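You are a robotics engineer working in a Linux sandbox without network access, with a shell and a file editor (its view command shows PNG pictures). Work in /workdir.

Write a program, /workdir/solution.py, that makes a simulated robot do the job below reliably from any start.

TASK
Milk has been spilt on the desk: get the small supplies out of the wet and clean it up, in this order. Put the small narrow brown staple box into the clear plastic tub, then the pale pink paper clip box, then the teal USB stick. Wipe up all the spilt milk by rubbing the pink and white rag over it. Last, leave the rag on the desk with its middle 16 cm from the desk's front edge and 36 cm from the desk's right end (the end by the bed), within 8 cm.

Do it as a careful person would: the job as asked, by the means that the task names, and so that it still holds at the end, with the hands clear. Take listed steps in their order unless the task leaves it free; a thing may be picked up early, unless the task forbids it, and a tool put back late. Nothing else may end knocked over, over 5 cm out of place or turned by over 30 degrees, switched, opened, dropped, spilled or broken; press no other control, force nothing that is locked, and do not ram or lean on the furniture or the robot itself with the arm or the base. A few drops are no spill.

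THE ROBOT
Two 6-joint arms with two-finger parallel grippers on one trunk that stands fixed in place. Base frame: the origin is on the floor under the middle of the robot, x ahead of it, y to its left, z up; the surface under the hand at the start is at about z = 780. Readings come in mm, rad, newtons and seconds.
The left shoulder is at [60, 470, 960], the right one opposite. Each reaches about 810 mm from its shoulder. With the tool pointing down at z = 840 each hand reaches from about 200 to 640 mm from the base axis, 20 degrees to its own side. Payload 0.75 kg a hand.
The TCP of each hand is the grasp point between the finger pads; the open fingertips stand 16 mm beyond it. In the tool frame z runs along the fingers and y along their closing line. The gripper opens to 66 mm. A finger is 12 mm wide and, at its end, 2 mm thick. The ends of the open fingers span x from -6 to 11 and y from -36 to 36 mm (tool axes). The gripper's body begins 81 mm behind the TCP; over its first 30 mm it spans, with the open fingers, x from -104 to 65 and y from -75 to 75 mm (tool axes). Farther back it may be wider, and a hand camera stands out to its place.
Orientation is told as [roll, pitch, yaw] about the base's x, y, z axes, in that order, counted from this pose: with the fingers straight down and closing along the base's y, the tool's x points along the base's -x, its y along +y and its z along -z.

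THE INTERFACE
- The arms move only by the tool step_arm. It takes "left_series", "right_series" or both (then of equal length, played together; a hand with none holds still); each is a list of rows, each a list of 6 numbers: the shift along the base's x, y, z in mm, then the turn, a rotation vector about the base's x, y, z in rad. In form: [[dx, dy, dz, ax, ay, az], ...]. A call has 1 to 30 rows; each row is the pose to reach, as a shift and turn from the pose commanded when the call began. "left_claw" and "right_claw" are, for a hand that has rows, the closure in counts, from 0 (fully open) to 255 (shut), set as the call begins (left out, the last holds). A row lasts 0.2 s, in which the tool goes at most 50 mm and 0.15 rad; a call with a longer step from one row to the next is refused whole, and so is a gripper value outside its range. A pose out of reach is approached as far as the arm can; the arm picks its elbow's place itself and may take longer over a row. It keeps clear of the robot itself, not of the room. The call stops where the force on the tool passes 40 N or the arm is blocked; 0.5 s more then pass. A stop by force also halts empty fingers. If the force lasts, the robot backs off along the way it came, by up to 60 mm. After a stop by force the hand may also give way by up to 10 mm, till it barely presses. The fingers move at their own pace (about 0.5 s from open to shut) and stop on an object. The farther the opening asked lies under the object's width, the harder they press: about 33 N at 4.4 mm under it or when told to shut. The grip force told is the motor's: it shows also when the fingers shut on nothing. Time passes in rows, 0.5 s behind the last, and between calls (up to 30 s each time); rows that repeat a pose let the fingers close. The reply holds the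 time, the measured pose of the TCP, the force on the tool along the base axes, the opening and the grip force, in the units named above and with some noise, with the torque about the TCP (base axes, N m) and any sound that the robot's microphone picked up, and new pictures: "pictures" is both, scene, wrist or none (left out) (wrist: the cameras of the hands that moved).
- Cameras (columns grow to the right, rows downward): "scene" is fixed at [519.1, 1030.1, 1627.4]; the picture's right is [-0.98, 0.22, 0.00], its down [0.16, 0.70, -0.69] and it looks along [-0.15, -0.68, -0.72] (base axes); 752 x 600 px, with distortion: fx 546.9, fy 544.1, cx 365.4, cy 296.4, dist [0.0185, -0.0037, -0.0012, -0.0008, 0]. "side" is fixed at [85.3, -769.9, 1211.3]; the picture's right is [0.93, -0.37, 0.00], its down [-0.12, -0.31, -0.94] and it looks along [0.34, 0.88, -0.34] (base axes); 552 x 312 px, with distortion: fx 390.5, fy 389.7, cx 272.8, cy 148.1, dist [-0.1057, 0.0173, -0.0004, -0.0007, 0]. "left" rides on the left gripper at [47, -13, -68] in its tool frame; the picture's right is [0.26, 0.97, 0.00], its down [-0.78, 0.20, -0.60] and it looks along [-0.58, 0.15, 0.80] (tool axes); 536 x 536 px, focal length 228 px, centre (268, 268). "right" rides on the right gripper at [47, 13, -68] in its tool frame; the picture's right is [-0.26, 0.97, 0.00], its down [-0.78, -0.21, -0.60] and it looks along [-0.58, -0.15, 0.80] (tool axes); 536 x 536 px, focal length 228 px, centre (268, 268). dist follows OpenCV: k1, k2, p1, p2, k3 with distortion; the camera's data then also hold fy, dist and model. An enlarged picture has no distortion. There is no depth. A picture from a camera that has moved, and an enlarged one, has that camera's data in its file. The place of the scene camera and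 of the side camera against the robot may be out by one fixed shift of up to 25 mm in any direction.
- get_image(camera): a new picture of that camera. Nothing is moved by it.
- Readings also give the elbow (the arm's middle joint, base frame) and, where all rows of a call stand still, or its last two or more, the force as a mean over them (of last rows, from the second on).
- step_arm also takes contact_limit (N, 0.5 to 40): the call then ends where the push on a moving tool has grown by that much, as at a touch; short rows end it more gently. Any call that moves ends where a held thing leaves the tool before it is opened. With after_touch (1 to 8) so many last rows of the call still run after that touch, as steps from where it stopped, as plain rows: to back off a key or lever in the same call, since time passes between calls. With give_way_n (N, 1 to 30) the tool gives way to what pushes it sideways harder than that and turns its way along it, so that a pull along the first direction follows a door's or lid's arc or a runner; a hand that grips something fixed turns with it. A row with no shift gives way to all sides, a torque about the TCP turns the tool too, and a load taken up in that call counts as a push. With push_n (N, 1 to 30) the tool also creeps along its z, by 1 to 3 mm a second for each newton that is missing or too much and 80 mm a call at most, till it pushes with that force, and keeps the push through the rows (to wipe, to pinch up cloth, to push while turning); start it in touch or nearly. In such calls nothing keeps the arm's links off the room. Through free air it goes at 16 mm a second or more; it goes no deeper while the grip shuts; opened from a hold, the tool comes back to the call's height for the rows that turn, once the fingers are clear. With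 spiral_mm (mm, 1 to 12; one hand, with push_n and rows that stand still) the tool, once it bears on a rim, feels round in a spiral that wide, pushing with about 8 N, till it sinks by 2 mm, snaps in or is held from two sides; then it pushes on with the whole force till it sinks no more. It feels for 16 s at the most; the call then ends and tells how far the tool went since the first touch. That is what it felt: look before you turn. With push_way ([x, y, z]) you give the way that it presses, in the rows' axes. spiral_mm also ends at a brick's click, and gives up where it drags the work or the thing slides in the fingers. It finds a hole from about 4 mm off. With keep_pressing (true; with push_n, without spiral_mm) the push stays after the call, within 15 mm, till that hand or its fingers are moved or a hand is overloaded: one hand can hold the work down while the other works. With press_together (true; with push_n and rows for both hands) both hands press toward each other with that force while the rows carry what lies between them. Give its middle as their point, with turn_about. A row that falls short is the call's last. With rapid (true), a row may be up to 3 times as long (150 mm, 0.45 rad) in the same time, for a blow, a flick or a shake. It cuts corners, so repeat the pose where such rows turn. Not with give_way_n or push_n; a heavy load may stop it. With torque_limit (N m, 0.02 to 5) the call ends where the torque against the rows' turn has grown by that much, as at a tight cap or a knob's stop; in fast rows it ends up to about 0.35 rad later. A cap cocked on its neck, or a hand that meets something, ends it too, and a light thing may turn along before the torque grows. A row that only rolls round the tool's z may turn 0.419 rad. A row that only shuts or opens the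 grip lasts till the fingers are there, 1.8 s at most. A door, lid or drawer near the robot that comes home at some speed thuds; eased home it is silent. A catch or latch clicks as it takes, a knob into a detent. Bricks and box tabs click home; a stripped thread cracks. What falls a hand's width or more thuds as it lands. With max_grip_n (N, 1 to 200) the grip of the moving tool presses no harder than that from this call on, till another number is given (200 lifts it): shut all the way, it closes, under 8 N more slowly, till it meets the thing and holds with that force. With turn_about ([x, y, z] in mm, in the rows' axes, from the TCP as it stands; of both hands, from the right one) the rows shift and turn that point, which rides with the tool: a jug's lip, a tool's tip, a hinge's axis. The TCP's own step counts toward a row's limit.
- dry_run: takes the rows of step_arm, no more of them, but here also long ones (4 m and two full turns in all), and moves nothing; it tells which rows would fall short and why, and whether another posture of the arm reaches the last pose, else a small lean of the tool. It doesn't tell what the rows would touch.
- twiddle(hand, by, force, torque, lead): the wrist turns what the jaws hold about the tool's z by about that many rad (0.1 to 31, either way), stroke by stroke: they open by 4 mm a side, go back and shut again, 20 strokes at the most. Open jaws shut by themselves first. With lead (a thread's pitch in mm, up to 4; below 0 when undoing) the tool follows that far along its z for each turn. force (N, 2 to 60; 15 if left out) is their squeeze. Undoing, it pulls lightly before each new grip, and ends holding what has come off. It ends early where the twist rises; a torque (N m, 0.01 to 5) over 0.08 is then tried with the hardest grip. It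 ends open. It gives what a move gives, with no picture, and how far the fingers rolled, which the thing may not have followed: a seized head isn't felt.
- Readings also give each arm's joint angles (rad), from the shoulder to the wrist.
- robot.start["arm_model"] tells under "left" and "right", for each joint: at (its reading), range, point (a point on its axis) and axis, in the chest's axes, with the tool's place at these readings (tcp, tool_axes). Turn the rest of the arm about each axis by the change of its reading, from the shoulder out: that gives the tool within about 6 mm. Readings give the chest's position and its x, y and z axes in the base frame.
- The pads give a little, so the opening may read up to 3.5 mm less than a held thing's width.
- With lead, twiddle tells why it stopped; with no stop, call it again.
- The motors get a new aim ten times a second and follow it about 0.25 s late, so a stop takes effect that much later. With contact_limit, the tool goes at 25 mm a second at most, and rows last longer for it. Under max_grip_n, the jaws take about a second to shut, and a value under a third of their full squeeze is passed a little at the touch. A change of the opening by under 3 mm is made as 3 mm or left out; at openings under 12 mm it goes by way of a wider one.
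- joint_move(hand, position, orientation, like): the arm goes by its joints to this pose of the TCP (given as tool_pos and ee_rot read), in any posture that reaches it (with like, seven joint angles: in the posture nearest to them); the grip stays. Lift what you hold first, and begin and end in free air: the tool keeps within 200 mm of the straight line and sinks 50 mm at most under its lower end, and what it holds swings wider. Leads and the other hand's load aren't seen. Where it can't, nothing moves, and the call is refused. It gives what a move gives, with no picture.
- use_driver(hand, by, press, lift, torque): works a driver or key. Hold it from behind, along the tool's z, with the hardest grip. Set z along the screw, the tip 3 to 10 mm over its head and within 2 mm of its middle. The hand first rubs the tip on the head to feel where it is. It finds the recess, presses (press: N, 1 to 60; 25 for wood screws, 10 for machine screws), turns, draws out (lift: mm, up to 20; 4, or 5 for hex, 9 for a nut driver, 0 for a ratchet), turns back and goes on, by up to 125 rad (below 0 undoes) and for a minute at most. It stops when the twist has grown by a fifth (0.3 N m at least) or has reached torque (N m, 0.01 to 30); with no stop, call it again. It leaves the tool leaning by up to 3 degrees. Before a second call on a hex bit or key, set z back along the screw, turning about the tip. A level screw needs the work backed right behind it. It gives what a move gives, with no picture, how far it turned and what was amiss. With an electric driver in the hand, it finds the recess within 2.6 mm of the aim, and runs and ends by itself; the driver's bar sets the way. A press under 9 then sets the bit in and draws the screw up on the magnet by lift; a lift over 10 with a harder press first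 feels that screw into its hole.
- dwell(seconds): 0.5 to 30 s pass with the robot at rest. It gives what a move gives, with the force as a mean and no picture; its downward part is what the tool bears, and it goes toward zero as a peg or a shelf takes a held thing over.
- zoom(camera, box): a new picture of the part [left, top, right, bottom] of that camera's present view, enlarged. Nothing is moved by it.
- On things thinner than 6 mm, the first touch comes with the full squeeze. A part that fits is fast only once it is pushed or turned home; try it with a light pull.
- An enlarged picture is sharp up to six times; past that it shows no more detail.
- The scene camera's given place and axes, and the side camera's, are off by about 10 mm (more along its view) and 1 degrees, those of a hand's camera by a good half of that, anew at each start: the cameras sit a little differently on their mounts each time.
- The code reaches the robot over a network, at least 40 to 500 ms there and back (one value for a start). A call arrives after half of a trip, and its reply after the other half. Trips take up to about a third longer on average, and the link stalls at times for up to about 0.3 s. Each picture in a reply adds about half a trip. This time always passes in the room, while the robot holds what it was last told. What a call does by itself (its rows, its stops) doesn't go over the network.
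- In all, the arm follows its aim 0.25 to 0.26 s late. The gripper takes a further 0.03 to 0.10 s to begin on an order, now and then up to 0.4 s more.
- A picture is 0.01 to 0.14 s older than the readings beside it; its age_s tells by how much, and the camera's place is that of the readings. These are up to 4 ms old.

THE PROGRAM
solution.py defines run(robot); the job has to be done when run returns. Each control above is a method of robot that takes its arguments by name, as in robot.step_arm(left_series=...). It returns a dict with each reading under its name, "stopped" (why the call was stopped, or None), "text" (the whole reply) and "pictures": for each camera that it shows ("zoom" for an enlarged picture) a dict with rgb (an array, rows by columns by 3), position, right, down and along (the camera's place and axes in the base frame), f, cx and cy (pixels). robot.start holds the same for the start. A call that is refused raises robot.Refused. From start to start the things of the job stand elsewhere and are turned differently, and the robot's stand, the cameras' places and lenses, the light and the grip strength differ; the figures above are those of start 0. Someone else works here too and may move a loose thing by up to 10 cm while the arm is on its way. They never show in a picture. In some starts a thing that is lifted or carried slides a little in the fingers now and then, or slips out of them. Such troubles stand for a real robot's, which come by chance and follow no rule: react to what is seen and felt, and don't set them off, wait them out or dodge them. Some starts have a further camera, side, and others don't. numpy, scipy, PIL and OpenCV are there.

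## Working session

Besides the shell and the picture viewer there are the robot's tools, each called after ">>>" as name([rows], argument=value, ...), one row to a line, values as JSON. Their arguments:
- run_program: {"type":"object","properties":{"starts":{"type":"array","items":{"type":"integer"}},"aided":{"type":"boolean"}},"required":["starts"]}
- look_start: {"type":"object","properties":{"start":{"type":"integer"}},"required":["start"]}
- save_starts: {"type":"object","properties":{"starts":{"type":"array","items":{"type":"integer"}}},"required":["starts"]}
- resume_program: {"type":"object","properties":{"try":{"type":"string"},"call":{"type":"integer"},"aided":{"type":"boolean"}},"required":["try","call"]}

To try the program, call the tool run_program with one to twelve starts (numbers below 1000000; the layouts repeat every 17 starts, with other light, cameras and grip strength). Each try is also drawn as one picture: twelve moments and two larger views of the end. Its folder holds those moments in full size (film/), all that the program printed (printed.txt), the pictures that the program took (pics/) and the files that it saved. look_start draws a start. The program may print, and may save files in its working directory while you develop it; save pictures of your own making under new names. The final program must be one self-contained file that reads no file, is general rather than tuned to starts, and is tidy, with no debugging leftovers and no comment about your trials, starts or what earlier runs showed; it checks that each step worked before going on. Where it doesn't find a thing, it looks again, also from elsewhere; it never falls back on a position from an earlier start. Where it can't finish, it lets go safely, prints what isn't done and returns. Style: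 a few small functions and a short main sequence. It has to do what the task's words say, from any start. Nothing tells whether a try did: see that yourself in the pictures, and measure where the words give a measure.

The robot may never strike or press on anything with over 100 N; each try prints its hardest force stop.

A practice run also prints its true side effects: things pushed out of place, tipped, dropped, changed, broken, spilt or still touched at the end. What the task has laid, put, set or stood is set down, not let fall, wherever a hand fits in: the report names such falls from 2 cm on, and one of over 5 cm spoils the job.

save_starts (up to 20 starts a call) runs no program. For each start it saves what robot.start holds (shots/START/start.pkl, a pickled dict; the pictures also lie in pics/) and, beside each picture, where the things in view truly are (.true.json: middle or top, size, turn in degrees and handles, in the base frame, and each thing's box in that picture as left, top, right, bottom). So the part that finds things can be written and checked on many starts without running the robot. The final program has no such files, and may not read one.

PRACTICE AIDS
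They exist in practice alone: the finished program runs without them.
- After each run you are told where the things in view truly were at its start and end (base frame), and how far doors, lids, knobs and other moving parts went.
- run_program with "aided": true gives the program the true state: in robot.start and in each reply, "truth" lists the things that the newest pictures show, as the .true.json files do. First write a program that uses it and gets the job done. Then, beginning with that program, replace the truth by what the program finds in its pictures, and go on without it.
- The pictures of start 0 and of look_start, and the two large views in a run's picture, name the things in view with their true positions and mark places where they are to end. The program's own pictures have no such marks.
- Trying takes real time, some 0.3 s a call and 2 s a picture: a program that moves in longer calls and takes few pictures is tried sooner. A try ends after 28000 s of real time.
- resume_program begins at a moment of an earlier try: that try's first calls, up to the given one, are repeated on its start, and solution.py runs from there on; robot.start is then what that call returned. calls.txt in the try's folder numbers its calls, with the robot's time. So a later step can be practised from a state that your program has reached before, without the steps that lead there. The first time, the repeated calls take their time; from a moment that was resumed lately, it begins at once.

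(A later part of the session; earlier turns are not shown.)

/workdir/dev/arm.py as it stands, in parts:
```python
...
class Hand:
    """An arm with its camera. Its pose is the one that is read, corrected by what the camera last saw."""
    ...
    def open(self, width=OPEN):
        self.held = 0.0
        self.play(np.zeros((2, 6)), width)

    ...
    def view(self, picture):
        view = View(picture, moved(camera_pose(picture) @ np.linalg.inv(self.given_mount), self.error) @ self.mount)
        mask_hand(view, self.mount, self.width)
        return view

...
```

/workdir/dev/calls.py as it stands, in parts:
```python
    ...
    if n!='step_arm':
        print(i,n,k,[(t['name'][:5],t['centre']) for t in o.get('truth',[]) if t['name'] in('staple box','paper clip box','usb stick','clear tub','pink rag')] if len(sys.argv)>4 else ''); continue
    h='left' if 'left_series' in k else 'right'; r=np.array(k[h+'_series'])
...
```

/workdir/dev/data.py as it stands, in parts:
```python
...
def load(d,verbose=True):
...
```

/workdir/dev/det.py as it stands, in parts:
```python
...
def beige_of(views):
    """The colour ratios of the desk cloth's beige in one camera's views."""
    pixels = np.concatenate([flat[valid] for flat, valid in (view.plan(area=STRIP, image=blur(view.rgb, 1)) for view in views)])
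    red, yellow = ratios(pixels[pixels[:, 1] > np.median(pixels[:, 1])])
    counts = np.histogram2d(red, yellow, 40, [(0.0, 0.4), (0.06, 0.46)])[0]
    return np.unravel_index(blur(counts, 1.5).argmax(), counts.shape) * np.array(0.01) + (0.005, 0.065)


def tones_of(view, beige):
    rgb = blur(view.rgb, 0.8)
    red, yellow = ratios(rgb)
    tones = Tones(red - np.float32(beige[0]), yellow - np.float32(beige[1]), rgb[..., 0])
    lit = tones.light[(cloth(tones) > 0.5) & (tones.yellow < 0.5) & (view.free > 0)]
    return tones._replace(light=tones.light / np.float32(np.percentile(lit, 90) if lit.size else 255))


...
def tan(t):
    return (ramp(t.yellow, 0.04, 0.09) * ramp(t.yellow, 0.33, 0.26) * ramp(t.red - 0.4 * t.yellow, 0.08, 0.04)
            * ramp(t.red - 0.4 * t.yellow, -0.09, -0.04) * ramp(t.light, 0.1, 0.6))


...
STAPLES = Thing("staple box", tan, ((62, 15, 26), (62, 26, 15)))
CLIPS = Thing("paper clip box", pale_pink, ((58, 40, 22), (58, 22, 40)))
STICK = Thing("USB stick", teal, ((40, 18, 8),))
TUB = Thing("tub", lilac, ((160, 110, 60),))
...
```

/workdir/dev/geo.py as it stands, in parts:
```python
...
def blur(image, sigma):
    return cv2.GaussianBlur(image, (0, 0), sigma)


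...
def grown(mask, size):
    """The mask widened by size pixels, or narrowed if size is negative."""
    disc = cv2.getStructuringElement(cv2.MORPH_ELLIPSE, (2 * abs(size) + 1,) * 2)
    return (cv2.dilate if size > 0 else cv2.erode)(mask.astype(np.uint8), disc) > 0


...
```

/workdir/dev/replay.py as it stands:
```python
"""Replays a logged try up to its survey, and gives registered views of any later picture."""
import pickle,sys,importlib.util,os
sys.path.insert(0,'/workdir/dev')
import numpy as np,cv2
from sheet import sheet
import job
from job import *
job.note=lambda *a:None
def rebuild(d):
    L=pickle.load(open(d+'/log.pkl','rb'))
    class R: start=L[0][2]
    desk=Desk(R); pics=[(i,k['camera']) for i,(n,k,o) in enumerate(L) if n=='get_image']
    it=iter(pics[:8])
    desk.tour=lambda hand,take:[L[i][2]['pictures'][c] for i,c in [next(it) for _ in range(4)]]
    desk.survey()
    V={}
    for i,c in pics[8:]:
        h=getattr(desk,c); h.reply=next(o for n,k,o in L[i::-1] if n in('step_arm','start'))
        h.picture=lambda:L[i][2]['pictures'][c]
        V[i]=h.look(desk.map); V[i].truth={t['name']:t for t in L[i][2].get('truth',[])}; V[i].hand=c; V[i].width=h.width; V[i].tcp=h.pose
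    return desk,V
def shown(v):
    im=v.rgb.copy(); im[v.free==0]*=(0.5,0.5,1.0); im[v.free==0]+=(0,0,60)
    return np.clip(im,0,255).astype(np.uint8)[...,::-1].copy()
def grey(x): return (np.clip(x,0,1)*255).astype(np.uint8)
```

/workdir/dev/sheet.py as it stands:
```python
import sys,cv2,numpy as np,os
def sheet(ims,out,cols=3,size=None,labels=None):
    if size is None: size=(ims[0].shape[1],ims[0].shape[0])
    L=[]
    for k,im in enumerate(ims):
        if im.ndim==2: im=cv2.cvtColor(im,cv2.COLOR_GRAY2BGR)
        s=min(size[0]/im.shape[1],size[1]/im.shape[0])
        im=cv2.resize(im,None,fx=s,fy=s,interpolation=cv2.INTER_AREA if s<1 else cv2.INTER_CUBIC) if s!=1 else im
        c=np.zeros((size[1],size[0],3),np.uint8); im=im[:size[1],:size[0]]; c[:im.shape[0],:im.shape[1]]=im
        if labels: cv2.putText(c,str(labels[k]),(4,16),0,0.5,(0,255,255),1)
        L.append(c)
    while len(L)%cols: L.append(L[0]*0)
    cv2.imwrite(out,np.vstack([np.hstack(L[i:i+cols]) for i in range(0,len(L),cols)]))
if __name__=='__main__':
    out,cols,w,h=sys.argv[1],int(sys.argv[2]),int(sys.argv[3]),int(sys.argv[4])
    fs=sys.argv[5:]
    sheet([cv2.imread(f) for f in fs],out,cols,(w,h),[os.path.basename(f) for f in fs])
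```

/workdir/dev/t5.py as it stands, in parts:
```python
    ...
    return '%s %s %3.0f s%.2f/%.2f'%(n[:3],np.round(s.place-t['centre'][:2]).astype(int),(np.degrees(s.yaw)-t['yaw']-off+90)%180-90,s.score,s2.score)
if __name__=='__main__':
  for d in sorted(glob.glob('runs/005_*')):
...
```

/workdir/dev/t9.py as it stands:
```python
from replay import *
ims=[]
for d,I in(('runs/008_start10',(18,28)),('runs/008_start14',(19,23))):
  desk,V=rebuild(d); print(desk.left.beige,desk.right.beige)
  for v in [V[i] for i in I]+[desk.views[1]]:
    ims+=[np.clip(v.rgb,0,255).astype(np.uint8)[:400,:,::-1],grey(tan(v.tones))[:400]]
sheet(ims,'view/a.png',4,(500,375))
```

View /workdir/view/a.png

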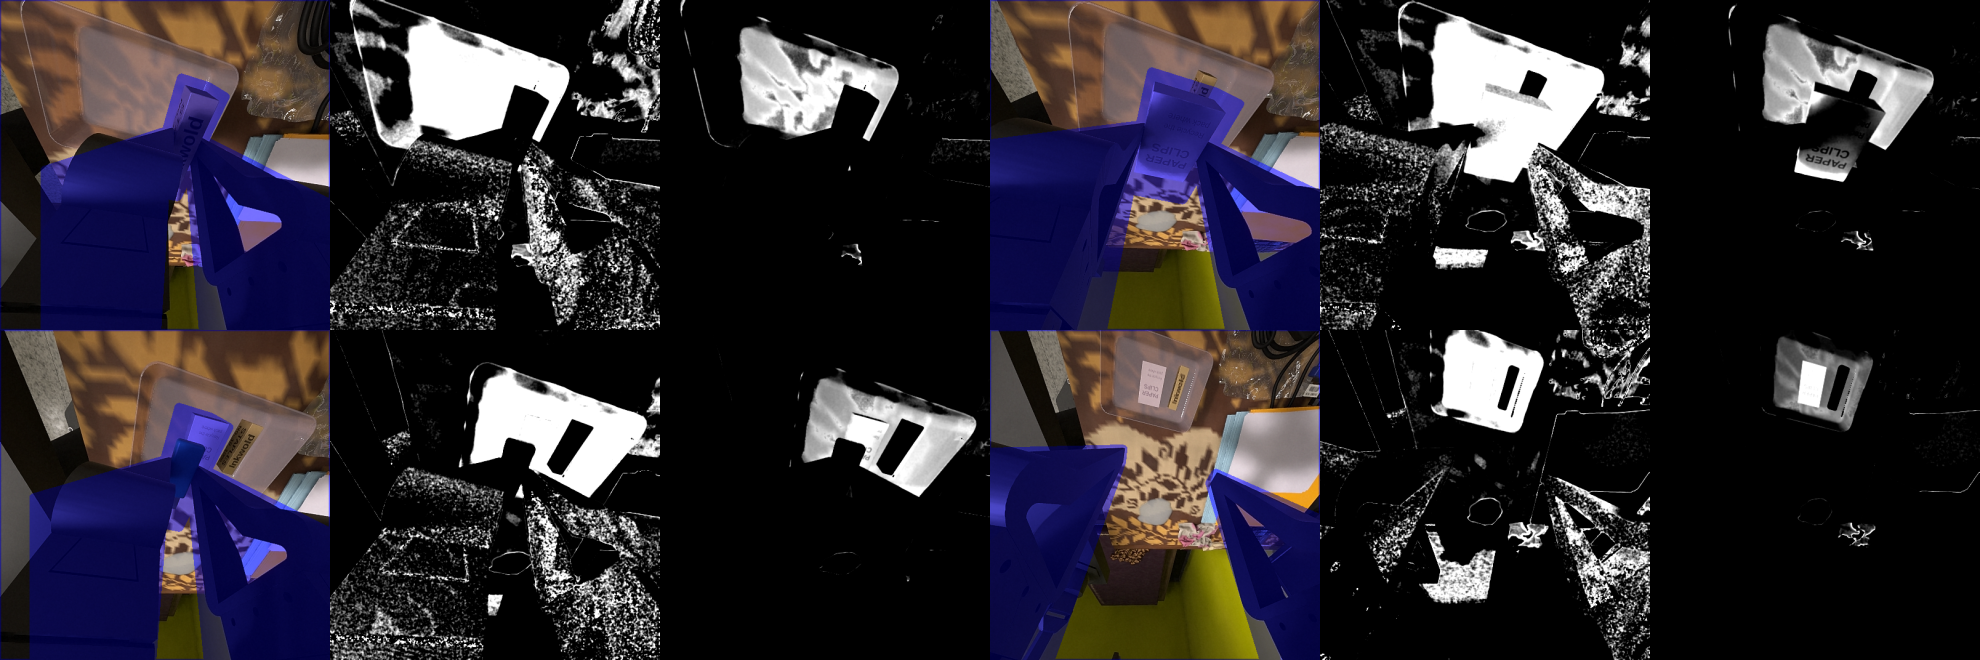

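```bash
cd /workdir; python3 - <<'E'
s=open('dev/replay.py').read()
s=s.replace("""    desk.tour=lambda hand,take:[L[i][2]['pictures'][c] for i,c in [next(it) for _ in range(4)]]
""","""    for h in desk.hands:
        h.go=lambda *a,**k:None
        h.picture=lambda:(lambda i,c:L[i][2]['pictures'][c])(*next(it))
""")
open('dev/replay.py','w').write(s)
E
python3 dev/t9.py
```

```text
[0.105 0.215] [0.145 0.195]
[0.145 0.245] [0.175 0.245]
```

View /workdir/view/a.png

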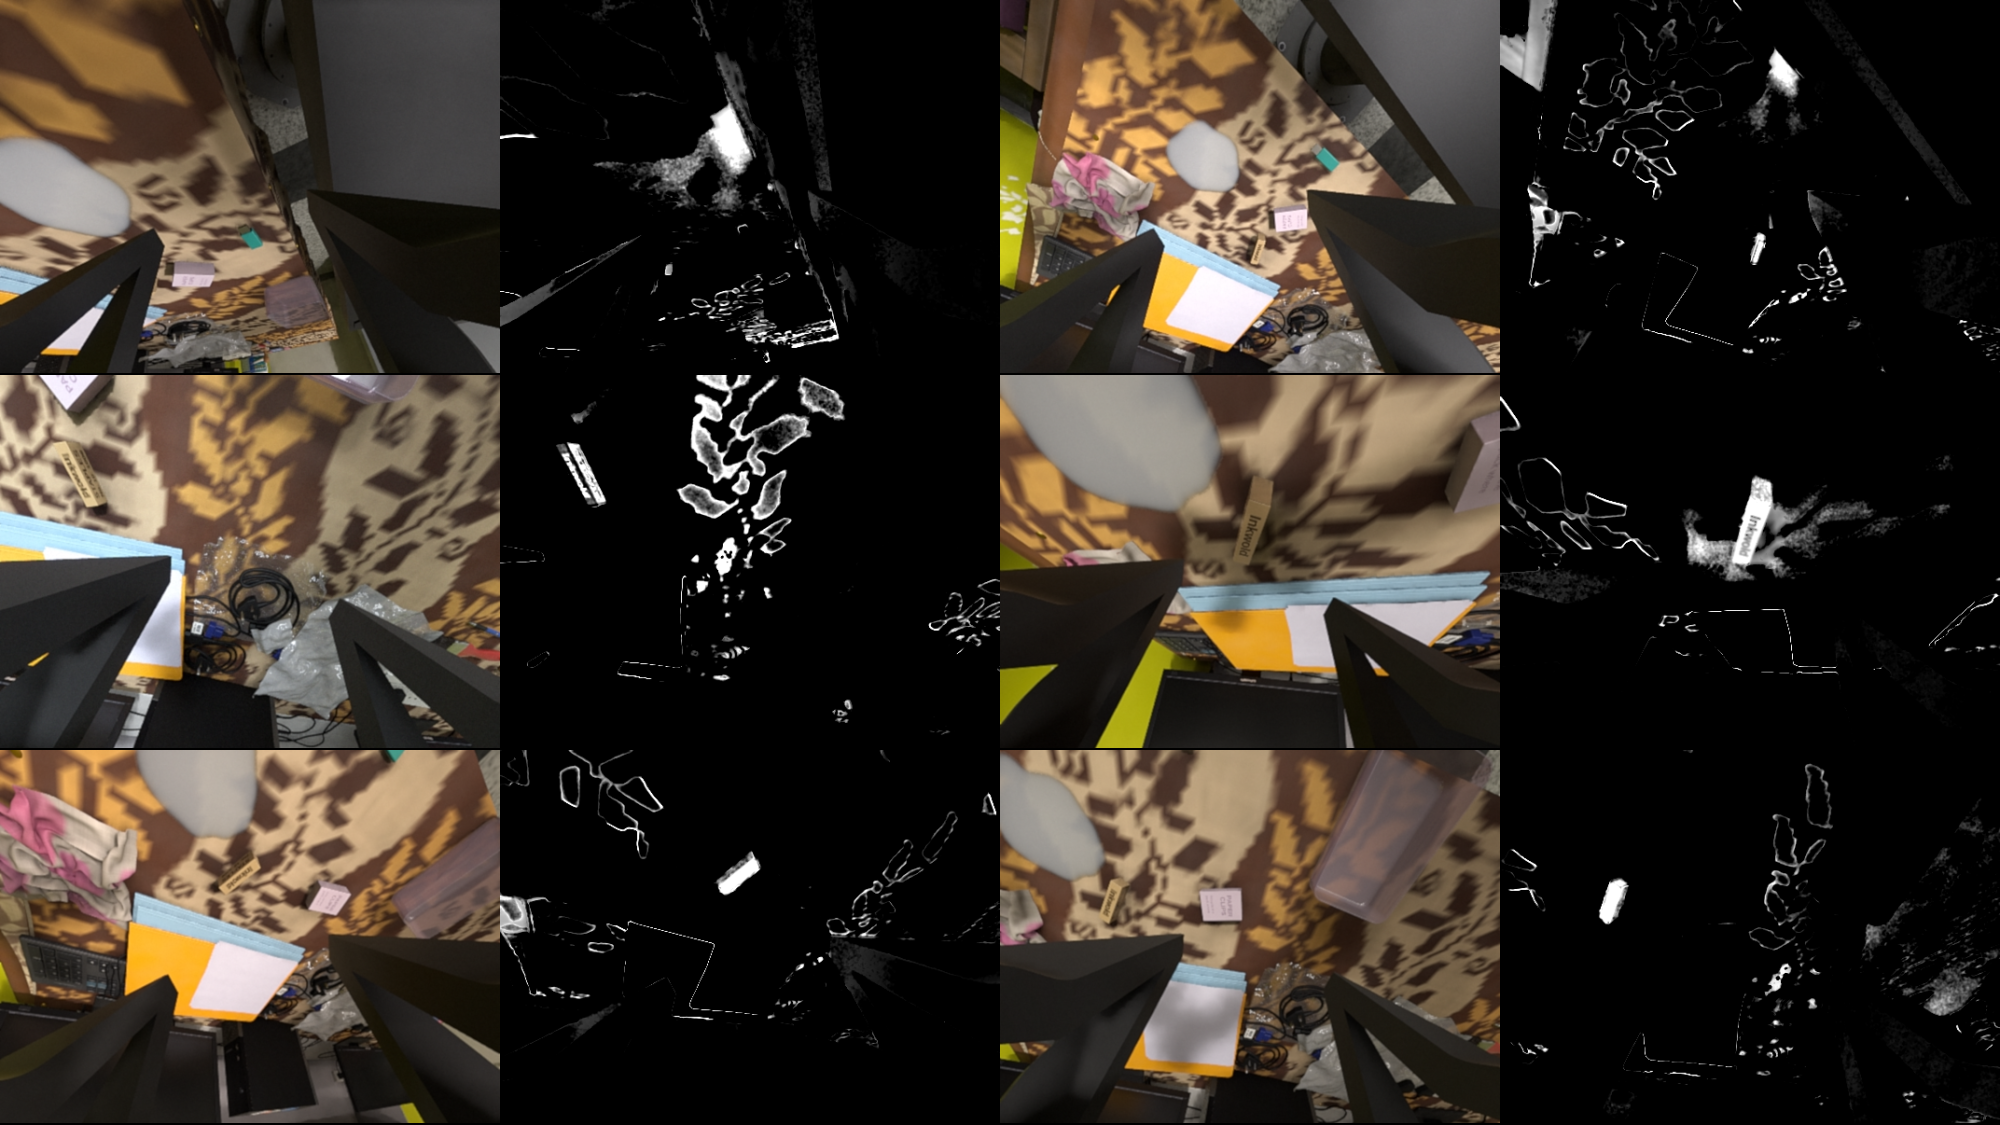

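>>> save_starts(starts=[120,121,122,123,124,125,126,127,128,129,130,131,132,133,134,135,136,137,138,139])

```text
shots/120: start.pkl, pics/000_scene.true.json, pics/000_right.true.json, pics/000_left.true.json, pics/000_side.true.json
shots/121: start.pkl, pics/000_scene.true.json, pics/000_right.true.json, pics/000_left.true.json, pics/000_side.true.json
shots/122: start.pkl, pics/000_scene.true.json, pics/000_right.true.json, pics/000_left.true.json, pics/000_side.true.json
shots/123: start.pkl, pics/000_scene.true.json, pics/000_right.true.json, pics/000_left.true.json, pics/000_side.true.json
shots/124: start.pkl, pics/000_scene.true.json, pics/000_right.true.json, pics/000_left.true.json, pics/000_side.true.json
shots/125: start.pkl, pics/000_scene.true.json, pics/000_right.true.json, pics/000_left.true.json, pics/000_side.true.json
shots/126: start.pkl, pics/000_scene.true.json, pics/000_right.true.json, pics/000_left.true.json, pics/000_side.true.json
shots/127: start.pkl, pics/000_scene.true.json, pics/000_right.true.json, pics/000_left.true.json, pics/000_side.true.json
shots/128: start.pkl, pics/000_scene.true.json, pics/000_right.true.json, pics/000_left.true.json, pics/000_side.true.json
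shots/129: start.pkl, pics/000_scene.true.json, pics/000_right.true.json, pics/000_left.true.json, pics/000_side.true.json
shots/130: start.pkl, pics/000_scene.true.json, pics/000_right.true.json, pics/000_left.true.json, pics/000_side.true.json
shots/131: start.pkl, pics/000_scene.true.json, pics/000_right.true.json, pics/000_left.true.json, pics/000_side.true.json
shots/132: start.pkl, pics/000_scene.true.json, pics/000_right.true.json, pics/000_left.true.json, pics/000_side.true.json
shots/133: start.pkl, pics/000_scene.true.json, pics/000_right.true.json, pics/000_left.true.json, pics/000_side.true.json
shots/134: start.pkl, pics/000_scene.true.json, pics/000_right.true.json, pics/000_left.true.json, pics/000_side.true.json
shots/135: start.pkl, pics/000_scene.true.json, pics/000_right.true.json, pics/000_left.true.json, pics/000_side.true.json
shots/136: start.pkl, pics/000_scene.true.json, pics/000_right.true.json, pics/000_left.true.json, pics/000_side.true.json
shots/137: start.pkl, pics/000_scene.true.json, pics/000_right.true.json, pics/000_left.true.json, pics/000_side.true.json
shots/138: start.pkl, pics/000_scene.true.json, pics/000_right.true.json, pics/000_left.true.json, pics/000_side.true.json
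shots/139: start.pkl, pics/000_scene.true.json, pics/000_right.true.json, pics/000_left.true.json, pics/000_side.true.json
```

>>> save_starts(starts=[140,141,142,143,144,145,146,147,148,149,150,151,152,153,154,155,156,157,158,159])

```text
shots/140: start.pkl, pics/000_scene.true.json, pics/000_right.true.json, pics/000_left.true.json, pics/000_side.true.json
shots/141: start.pkl, pics/000_scene.true.json, pics/000_right.true.json, pics/000_left.true.json, pics/000_side.true.json
shots/142: start.pkl, pics/000_scene.true.json, pics/000_right.true.json, pics/000_left.true.json, pics/000_side.true.json
shots/143: start.pkl, pics/000_scene.true.json, pics/000_right.true.json, pics/000_left.true.json, pics/000_side.true.json
shots/144: start.pkl, pics/000_scene.true.json, pics/000_right.true.json, pics/000_left.true.json, pics/000_side.true.json
shots/145: start.pkl, pics/000_scene.true.json, pics/000_right.true.json, pics/000_left.true.json, pics/000_side.true.json
shots/146: start.pkl, pics/000_scene.true.json, pics/000_right.true.json, pics/000_left.true.json, pics/000_side.true.json
shots/147: start.pkl, pics/000_scene.true.json, pics/000_right.true.json, pics/000_left.true.json, pics/000_side.true.json
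shots/148: start.pkl, pics/000_scene.true.json, pics/000_right.true.json, pics/000_left.true.json, pics/000_side.true.json
shots/149: start.pkl, pics/000_scene.true.json, pics/000_right.true.json, pics/000_left.true.json, pics/000_side.true.json
shots/150: start.pkl, pics/000_scene.true.json, pics/000_right.true.json, pics/000_left.true.json, pics/000_side.true.json
shots/151: start.pkl, pics/000_scene.true.json, pics/000_right.true.json, pics/000_left.true.json, pics/000_side.true.json
shots/152: start.pkl, pics/000_scene.true.json, pics/000_right.true.json, pics/000_left.true.json, pics/000_side.true.json
shots/153: start.pkl, pics/000_scene.true.json, pics/000_right.true.json, pics/000_left.true.json, pics/000_side.true.json
shots/154: start.pkl, pics/000_scene.true.json, pics/000_right.true.json, pics/000_left.true.json, pics/000_side.true.json
shots/155: start.pkl, pics/000_scene.true.json, pics/000_right.true.json, pics/000_left.true.json, pics/000_side.true.json
shots/156: start.pkl, pics/000_scene.true.json, pics/000_right.true.json, pics/000_left.true.json, pics/000_side.true.json
shots/157: start.pkl, pics/000_scene.true.json, pics/000_right.true.json, pics/000_left.true.json, pics/000_side.true.json
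shots/158: start.pkl, pics/000_scene.true.json, pics/000_right.true.json, pics/000_left.true.json, pics/000_side.true.json
shots/159: start.pkl, pics/000_scene.true.json, pics/000_right.true.json, pics/000_left.true.json, pics/000_side.true.json
```

>>> save_starts(starts=[160,161,162,163,164,165,166,167,168,169,170,171,172,173,174,175,176,177,178,179])

```text
shots/160: start.pkl, pics/000_scene.true.json, pics/000_right.true.json, pics/000_left.true.json, pics/000_side.true.json
shots/161: start.pkl, pics/000_scene.true.json, pics/000_right.true.json, pics/000_left.true.json, pics/000_side.true.json
shots/162: start.pkl, pics/000_scene.true.json, pics/000_right.true.json, pics/000_left.true.json, pics/000_side.true.json
shots/163: start.pkl, pics/000_scene.true.json, pics/000_right.true.json, pics/000_left.true.json, pics/000_side.true.json
shots/164: start.pkl, pics/000_scene.true.json, pics/000_right.true.json, pics/000_left.true.json, pics/000_side.true.json
shots/165: start.pkl, pics/000_scene.true.json, pics/000_right.true.json, pics/000_left.true.json, pics/000_side.true.json
shots/166: start.pkl, pics/000_scene.true.json, pics/000_right.true.json, pics/000_left.true.json, pics/000_side.true.json
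shots/167: start.pkl, pics/000_scene.true.json, pics/000_right.true.json, pics/000_left.true.json, pics/000_side.true.json
shots/168: start.pkl, pics/000_scene.true.json, pics/000_right.true.json, pics/000_left.true.json, pics/000_side.true.json
shots/169: start.pkl, pics/000_scene.true.json, pics/000_right.true.json, pics/000_left.true.json, pics/000_side.true.json
shots/170: start.pkl, pics/000_scene.true.json, pics/000_right.true.json, pics/000_left.true.json, pics/000_side.true.json
shots/171: start.pkl, pics/000_scene.true.json, pics/000_right.true.json, pics/000_left.true.json, pics/000_side.true.json
shots/172: start.pkl, pics/000_scene.true.json, pics/000_right.true.json, pics/000_left.true.json, pics/000_side.true.json
shots/173: start.pkl, pics/000_scene.true.json, pics/000_right.true.json, pics/000_left.true.json, pics/000_side.true.json
shots/174: start.pkl, pics/000_scene.true.json, pics/000_right.true.json, pics/000_left.true.json, pics/000_side.true.json
shots/175: start.pkl, pics/000_scene.true.json, pics/000_right.true.json, pics/000_left.true.json, pics/000_side.true.json
shots/176: start.pkl, pics/000_scene.true.json, pics/000_right.true.json, pics/000_left.true.json, pics/000_side.true.json
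shots/177: start.pkl, pics/000_scene.true.json, pics/000_right.true.json, pics/000_left.true.json, pics/000_side.true.json
shots/178: start.pkl, pics/000_scene.true.json, pics/000_right.true.json, pics/000_left.true.json, pics/000_side.true.json
shots/179: start.pkl, pics/000_scene.true.json, pics/000_right.true.json, pics/000_left.true.json, pics/000_side.true.json
```

```bash
cd /workdir; cat > dev/shots.py <<'E'
from replay import *
import glob,json
def all_shots():
    for n in sorted(int(os.path.basename(d)) for d in glob.glob('/workdir/shots/*')):
        s=pickle.load(open(f'/workdir/shots/{n}/start.pkl','rb'))
        class R: start=s
        for side in('left','right'):
            h=Hand(R,side); v=h.view(s['pictures'][side]); v.free&=~grown(v.free==0,14); v.free[2:40,2:-2]=1
            v.truth={t['name']:t for t in json.load(open(f'/workdir/shots/{n}/pics/000_{side}.true.json'))['things']}
            v.beige=beige_of([v]); v.tones=tones_of(v,v.beige); v.name=f'{n}{side[0]}'
            yield v
E
cat > dev/t10.py <<'E'
from shots import *
ims=[];lab=[]
for v in all_shots():
    t=v.truth.get('staple box')
    if not t: continue
    l,tp,r,b=t['box']; cx,cy=(l+r)//2,(tp+b)//2
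    if not(30<cx<506 and 30<cy<506) or not v.free[cy,cx]: continue
    im=v.rgb[cy-30:cy+30,cx-30:cx+30]; im=np.clip(im*220/np.percentile(im,98),0,255).astype(np.uint8)[...,::-1]
    ims.append(im); lab.append(v.name)
print(len(ims))
sheet(ims[:96],'view/a.png',12,(160,160),lab)
E
python3 dev/t10.py
```

```text
Traceback (most recent call last):
  File "/workdir/dev/t10.py", line 6, in <module>
    l,tp,r,b=t['box']; cx,cy=(l+r)//2,(tp+b)//2
             ~^^^^^^^
KeyError: 'box'
```

View /workdir/view/a.png

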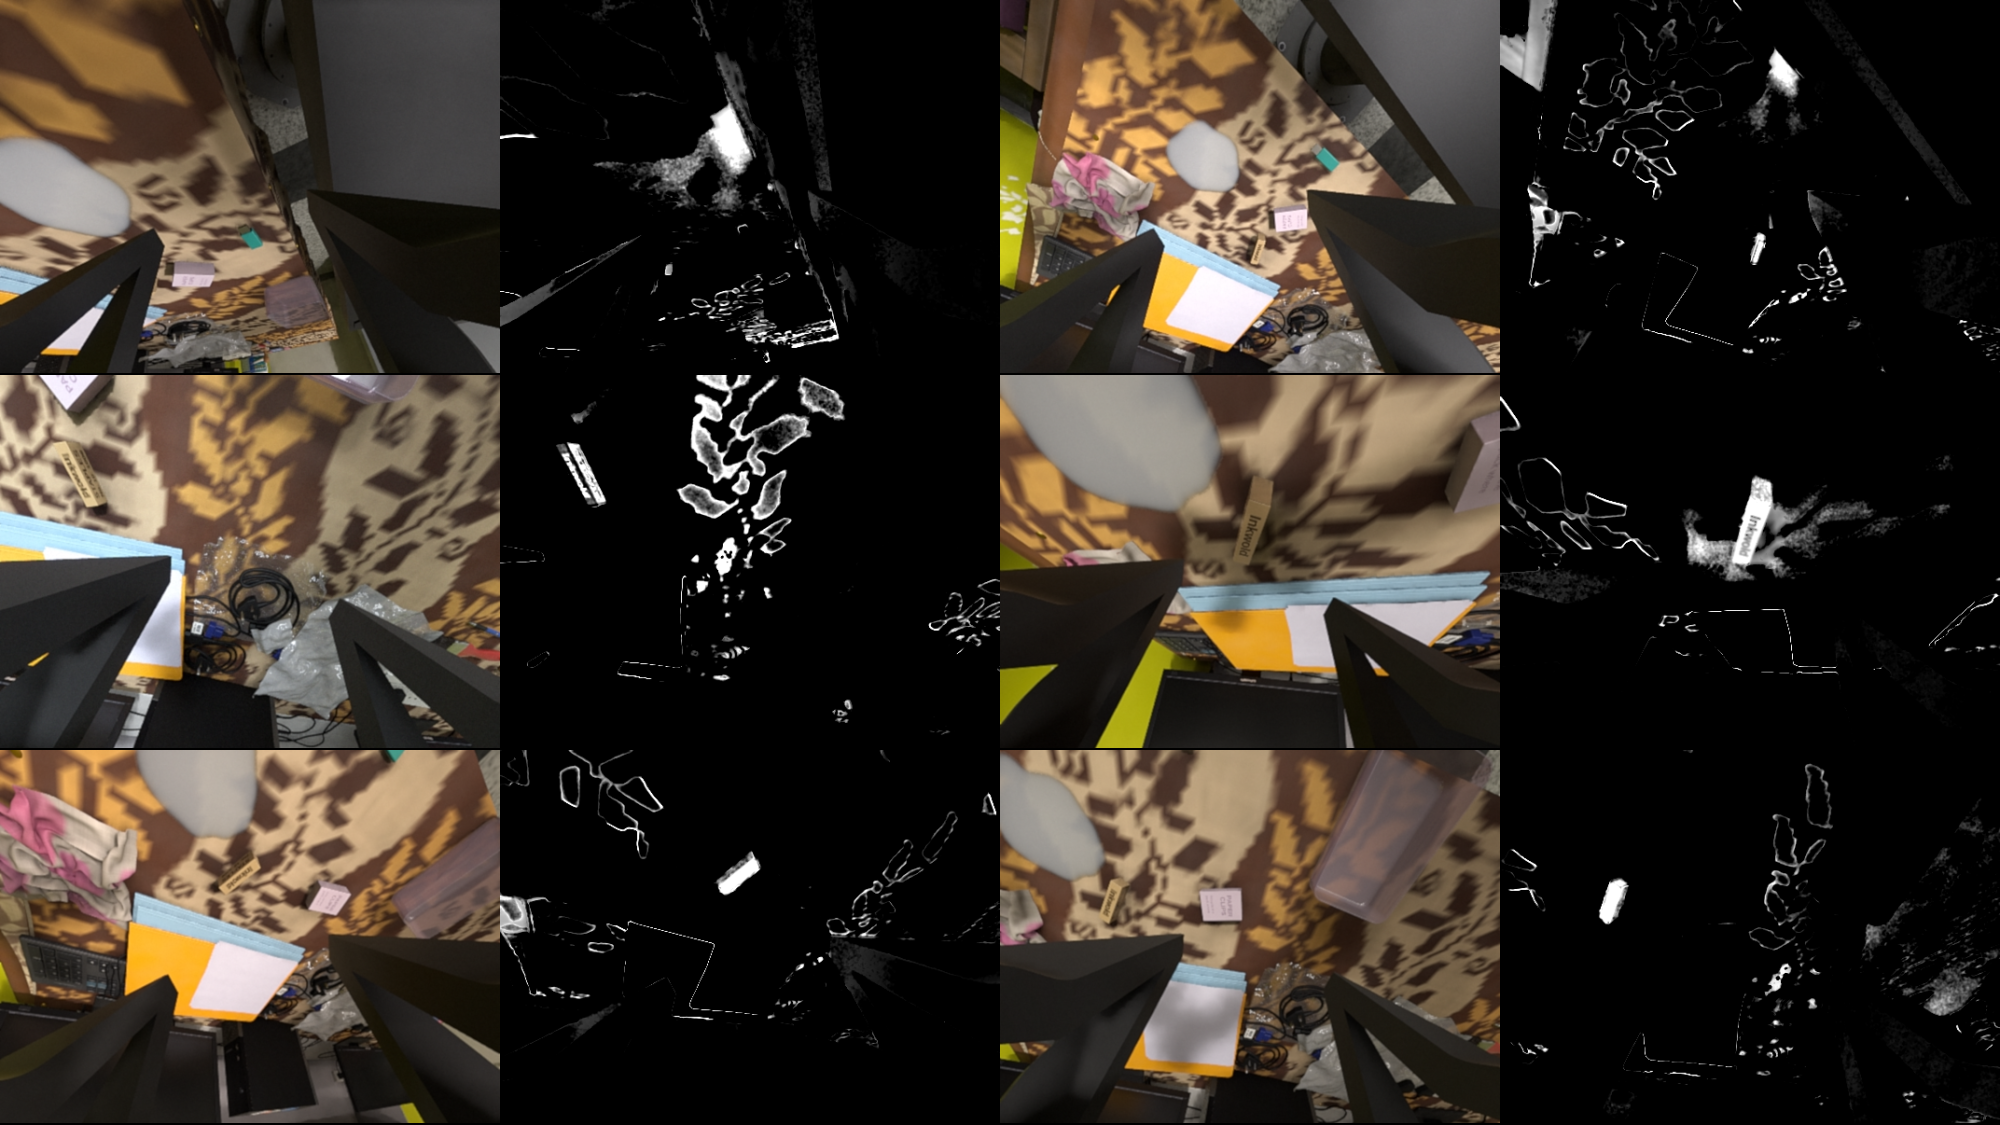

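```bash
cd /workdir; sed -i "s/if not t: continue/if not t or 'box' not in t: continue/" dev/t10.py; python3 dev/t10.py
```

```text
99
```

View /workdir/view/a.png

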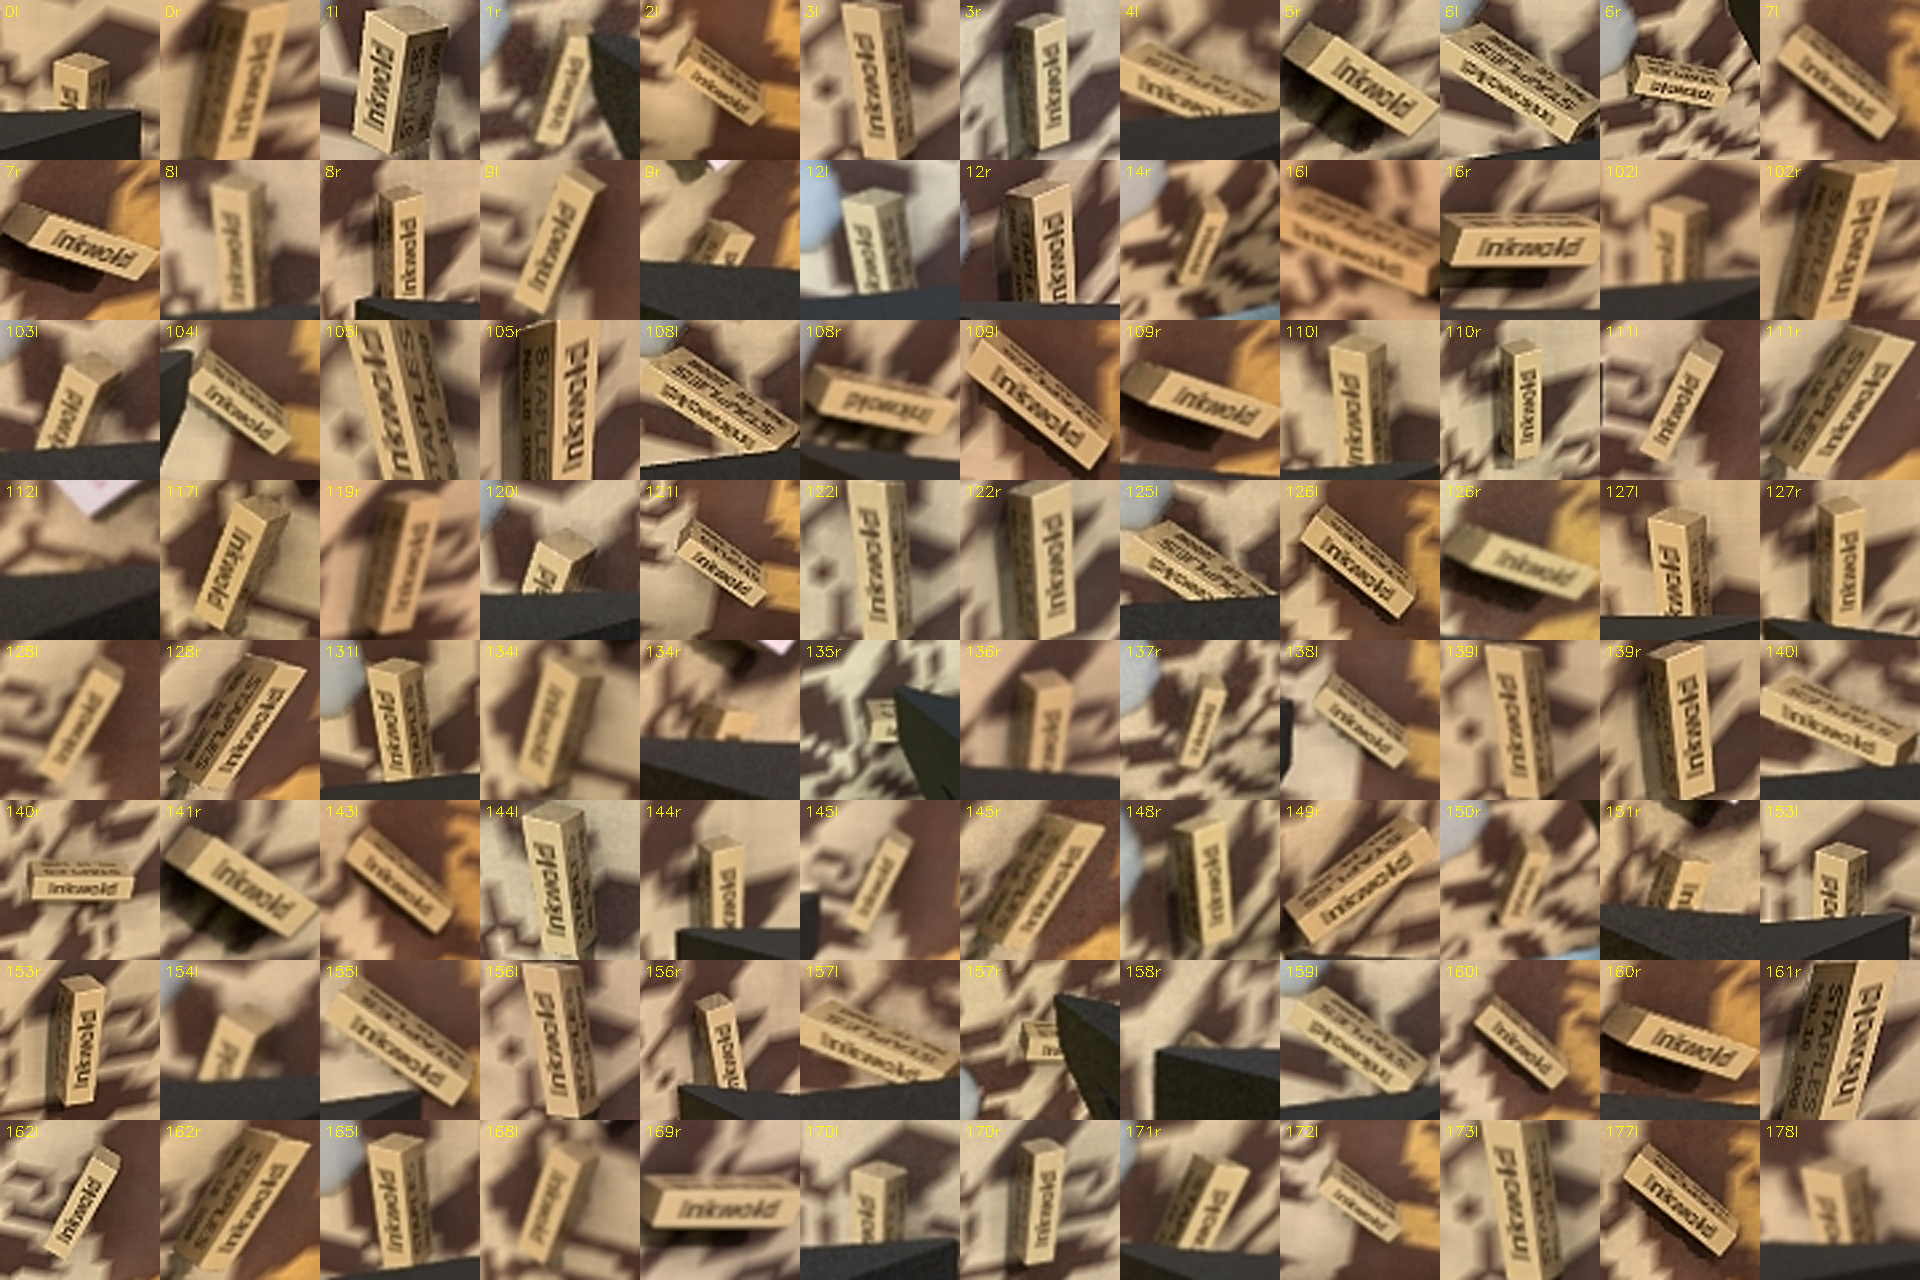

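```bash
cd /workdir; cat > dev/ev.py <<'E'
from shots import *
import det,time,multiprocessing as mp
NM={'staple box':STAPLES,'paper clip box':CLIPS,'usb stick':STICK,'clear tub':TUB}
def corner(n):
    for f in glob.glob(f'/workdir/shots/{n}/pics/*.true.json'):
        for t in json.load(open(f))['things']:
            if t['name']=='pink rag': return t['centre'][0]-349,t['centre'][1]-113
def trial(v,name,fn):
    """true score (None if not fully in view) and best false score"""
    c=corner(v.name[:-1]) or (220,-380); area=(int(c[0]-10),int(c[0]+340),int(c[1]),560)
    t=v.truth.get(name); th=NM[name]; ts=None; free=v.free.copy(); spot=None
    if t and 'box' in t:
        l,tp,r,b=t['box']
        if l>3 and tp>3 and r<533 and v.free[tp:b,l:r].mean()>0.97:
            m=np.zeros_like(free); g=25; m[max(tp-g,0):b+g,max(l-g,0):r+g]=1; v.free=free*m
            a=t['centre']; spot=fn(th,[v],(int(a[0]-150),int(a[0]+150),int(a[1]-150),int(a[1]+150))); ts=spot.score
        v.free=free.copy(); v.free[max(tp-3,0):b+3,max(l-3,0):r+3]=0
    f=fn(th,[v],area); v.free=free
    return v.name,ts,f.score,f.place-c,spot
def report(R,k=6):
    T=sorted((r[1],r[0]) for r in R if r[1] is not None); F=sorted(((r[2],r[0],r[3].round().astype(int).tolist()) for r in R),reverse=True)
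    print(' true n=%d median %.2f'%(len(T),T[len(T)//2][0]),' '.join('%s:%.2f'%(n,s) for s,n in T[:k]))
    print(' false median %.2f'%F[len(F)//2][0],' '.join('%s:%.2f%s'%(n,s,p) for s,n,p in F[:k]))
if __name__=='__main__':
    cv2.setNumThreads(2)
    R={n:[] for n in sys.argv[1:]}
    for v in all_shots():
        for n in R: R[n].append(trial(v,n,locate))
    for n in R: print(n); report(R[n])
E
time python3 dev/ev.py 'staple box' 'paper clip box' 'usb stick' 'clear tub'
```

```text
staple box
 true n=42 median 0.67 158r:0.19 178l:0.31 120l:0.49 144r:0.50 125l:0.50 127l:0.50
 false median 0.43 109l:0.74[292, 598] 1l:0.73[293, 597] 155l:0.72[294, 578] 138l:0.71[287, 567] 105l:0.71[303, 592] 161l:0.71[292, 586]
paper clip box
 true n=113 median 0.80 133r:0.18 112l:0.44 161l:0.53 163l:0.54 171l:0.59 112r:0.59
 false median 0.25 130l:0.34[55, 481] 164l:0.34[57, 487] 113l:0.34[53, 485] 3l:0.34[133, 478] 139l:0.34[122, 474] 114l:0.34[191, 441]
usb stick
 true n=160 median 0.85 117r:0.78 113r:0.79 134r:0.79 151r:0.79 15r:0.79 114r:0.80
 false median 0.28 129r:0.31[55, 350] 114r:0.31[58, 352] 135r:0.31[46, 395] 132r:0.31[19, 370] 14r:0.31[55, 358] 10r:0.31[61, 386]
clear tub
 true n=20 median 0.73 118l:0.54 122l:0.55 168l:0.59 139l:0.62 12l:0.64 1l:0.64
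 false median 0.23 167l:0.30[179, 402] 150l:0.30[178, 405] 133l:0.30[164, 397] 116l:0.29[170, 403] 111l:0.28[135, 612] 129r:0.28[193, 351]
real	6m25.823s
user	6m25.735s
sys	0m0.744s
```

```bash
cd /workdir; cat > dev/t11.py <<'E'
from shots import *
want={'109l','1l','155l','128l','16l','134l'}
ims=[]
def show(v):
    t=v.tones; L=np.log(blur(v.rgb[...,0]+v.rgb[...,1],0.7)+8)
    bh=cv2.morphologyEx(L,cv2.MORPH_BLACKHAT,cv2.getStructuringElement(cv2.MORPH_ELLIPSE,(7,7)))
    chroma=tan(t._replace(light=t.light*0+1))
    return [np.clip(v.rgb,0,255).astype(np.uint8)[:330,:,::-1],grey(tan(t))[:330],grey(bh*4*chroma)[:330]]
for v in all_shots():
    if v.name in want: ims+=show(v)
sheet(ims,'view/a.png',3,(536,260))
E
python3 dev/t11.py
```

```text
(no output)
```

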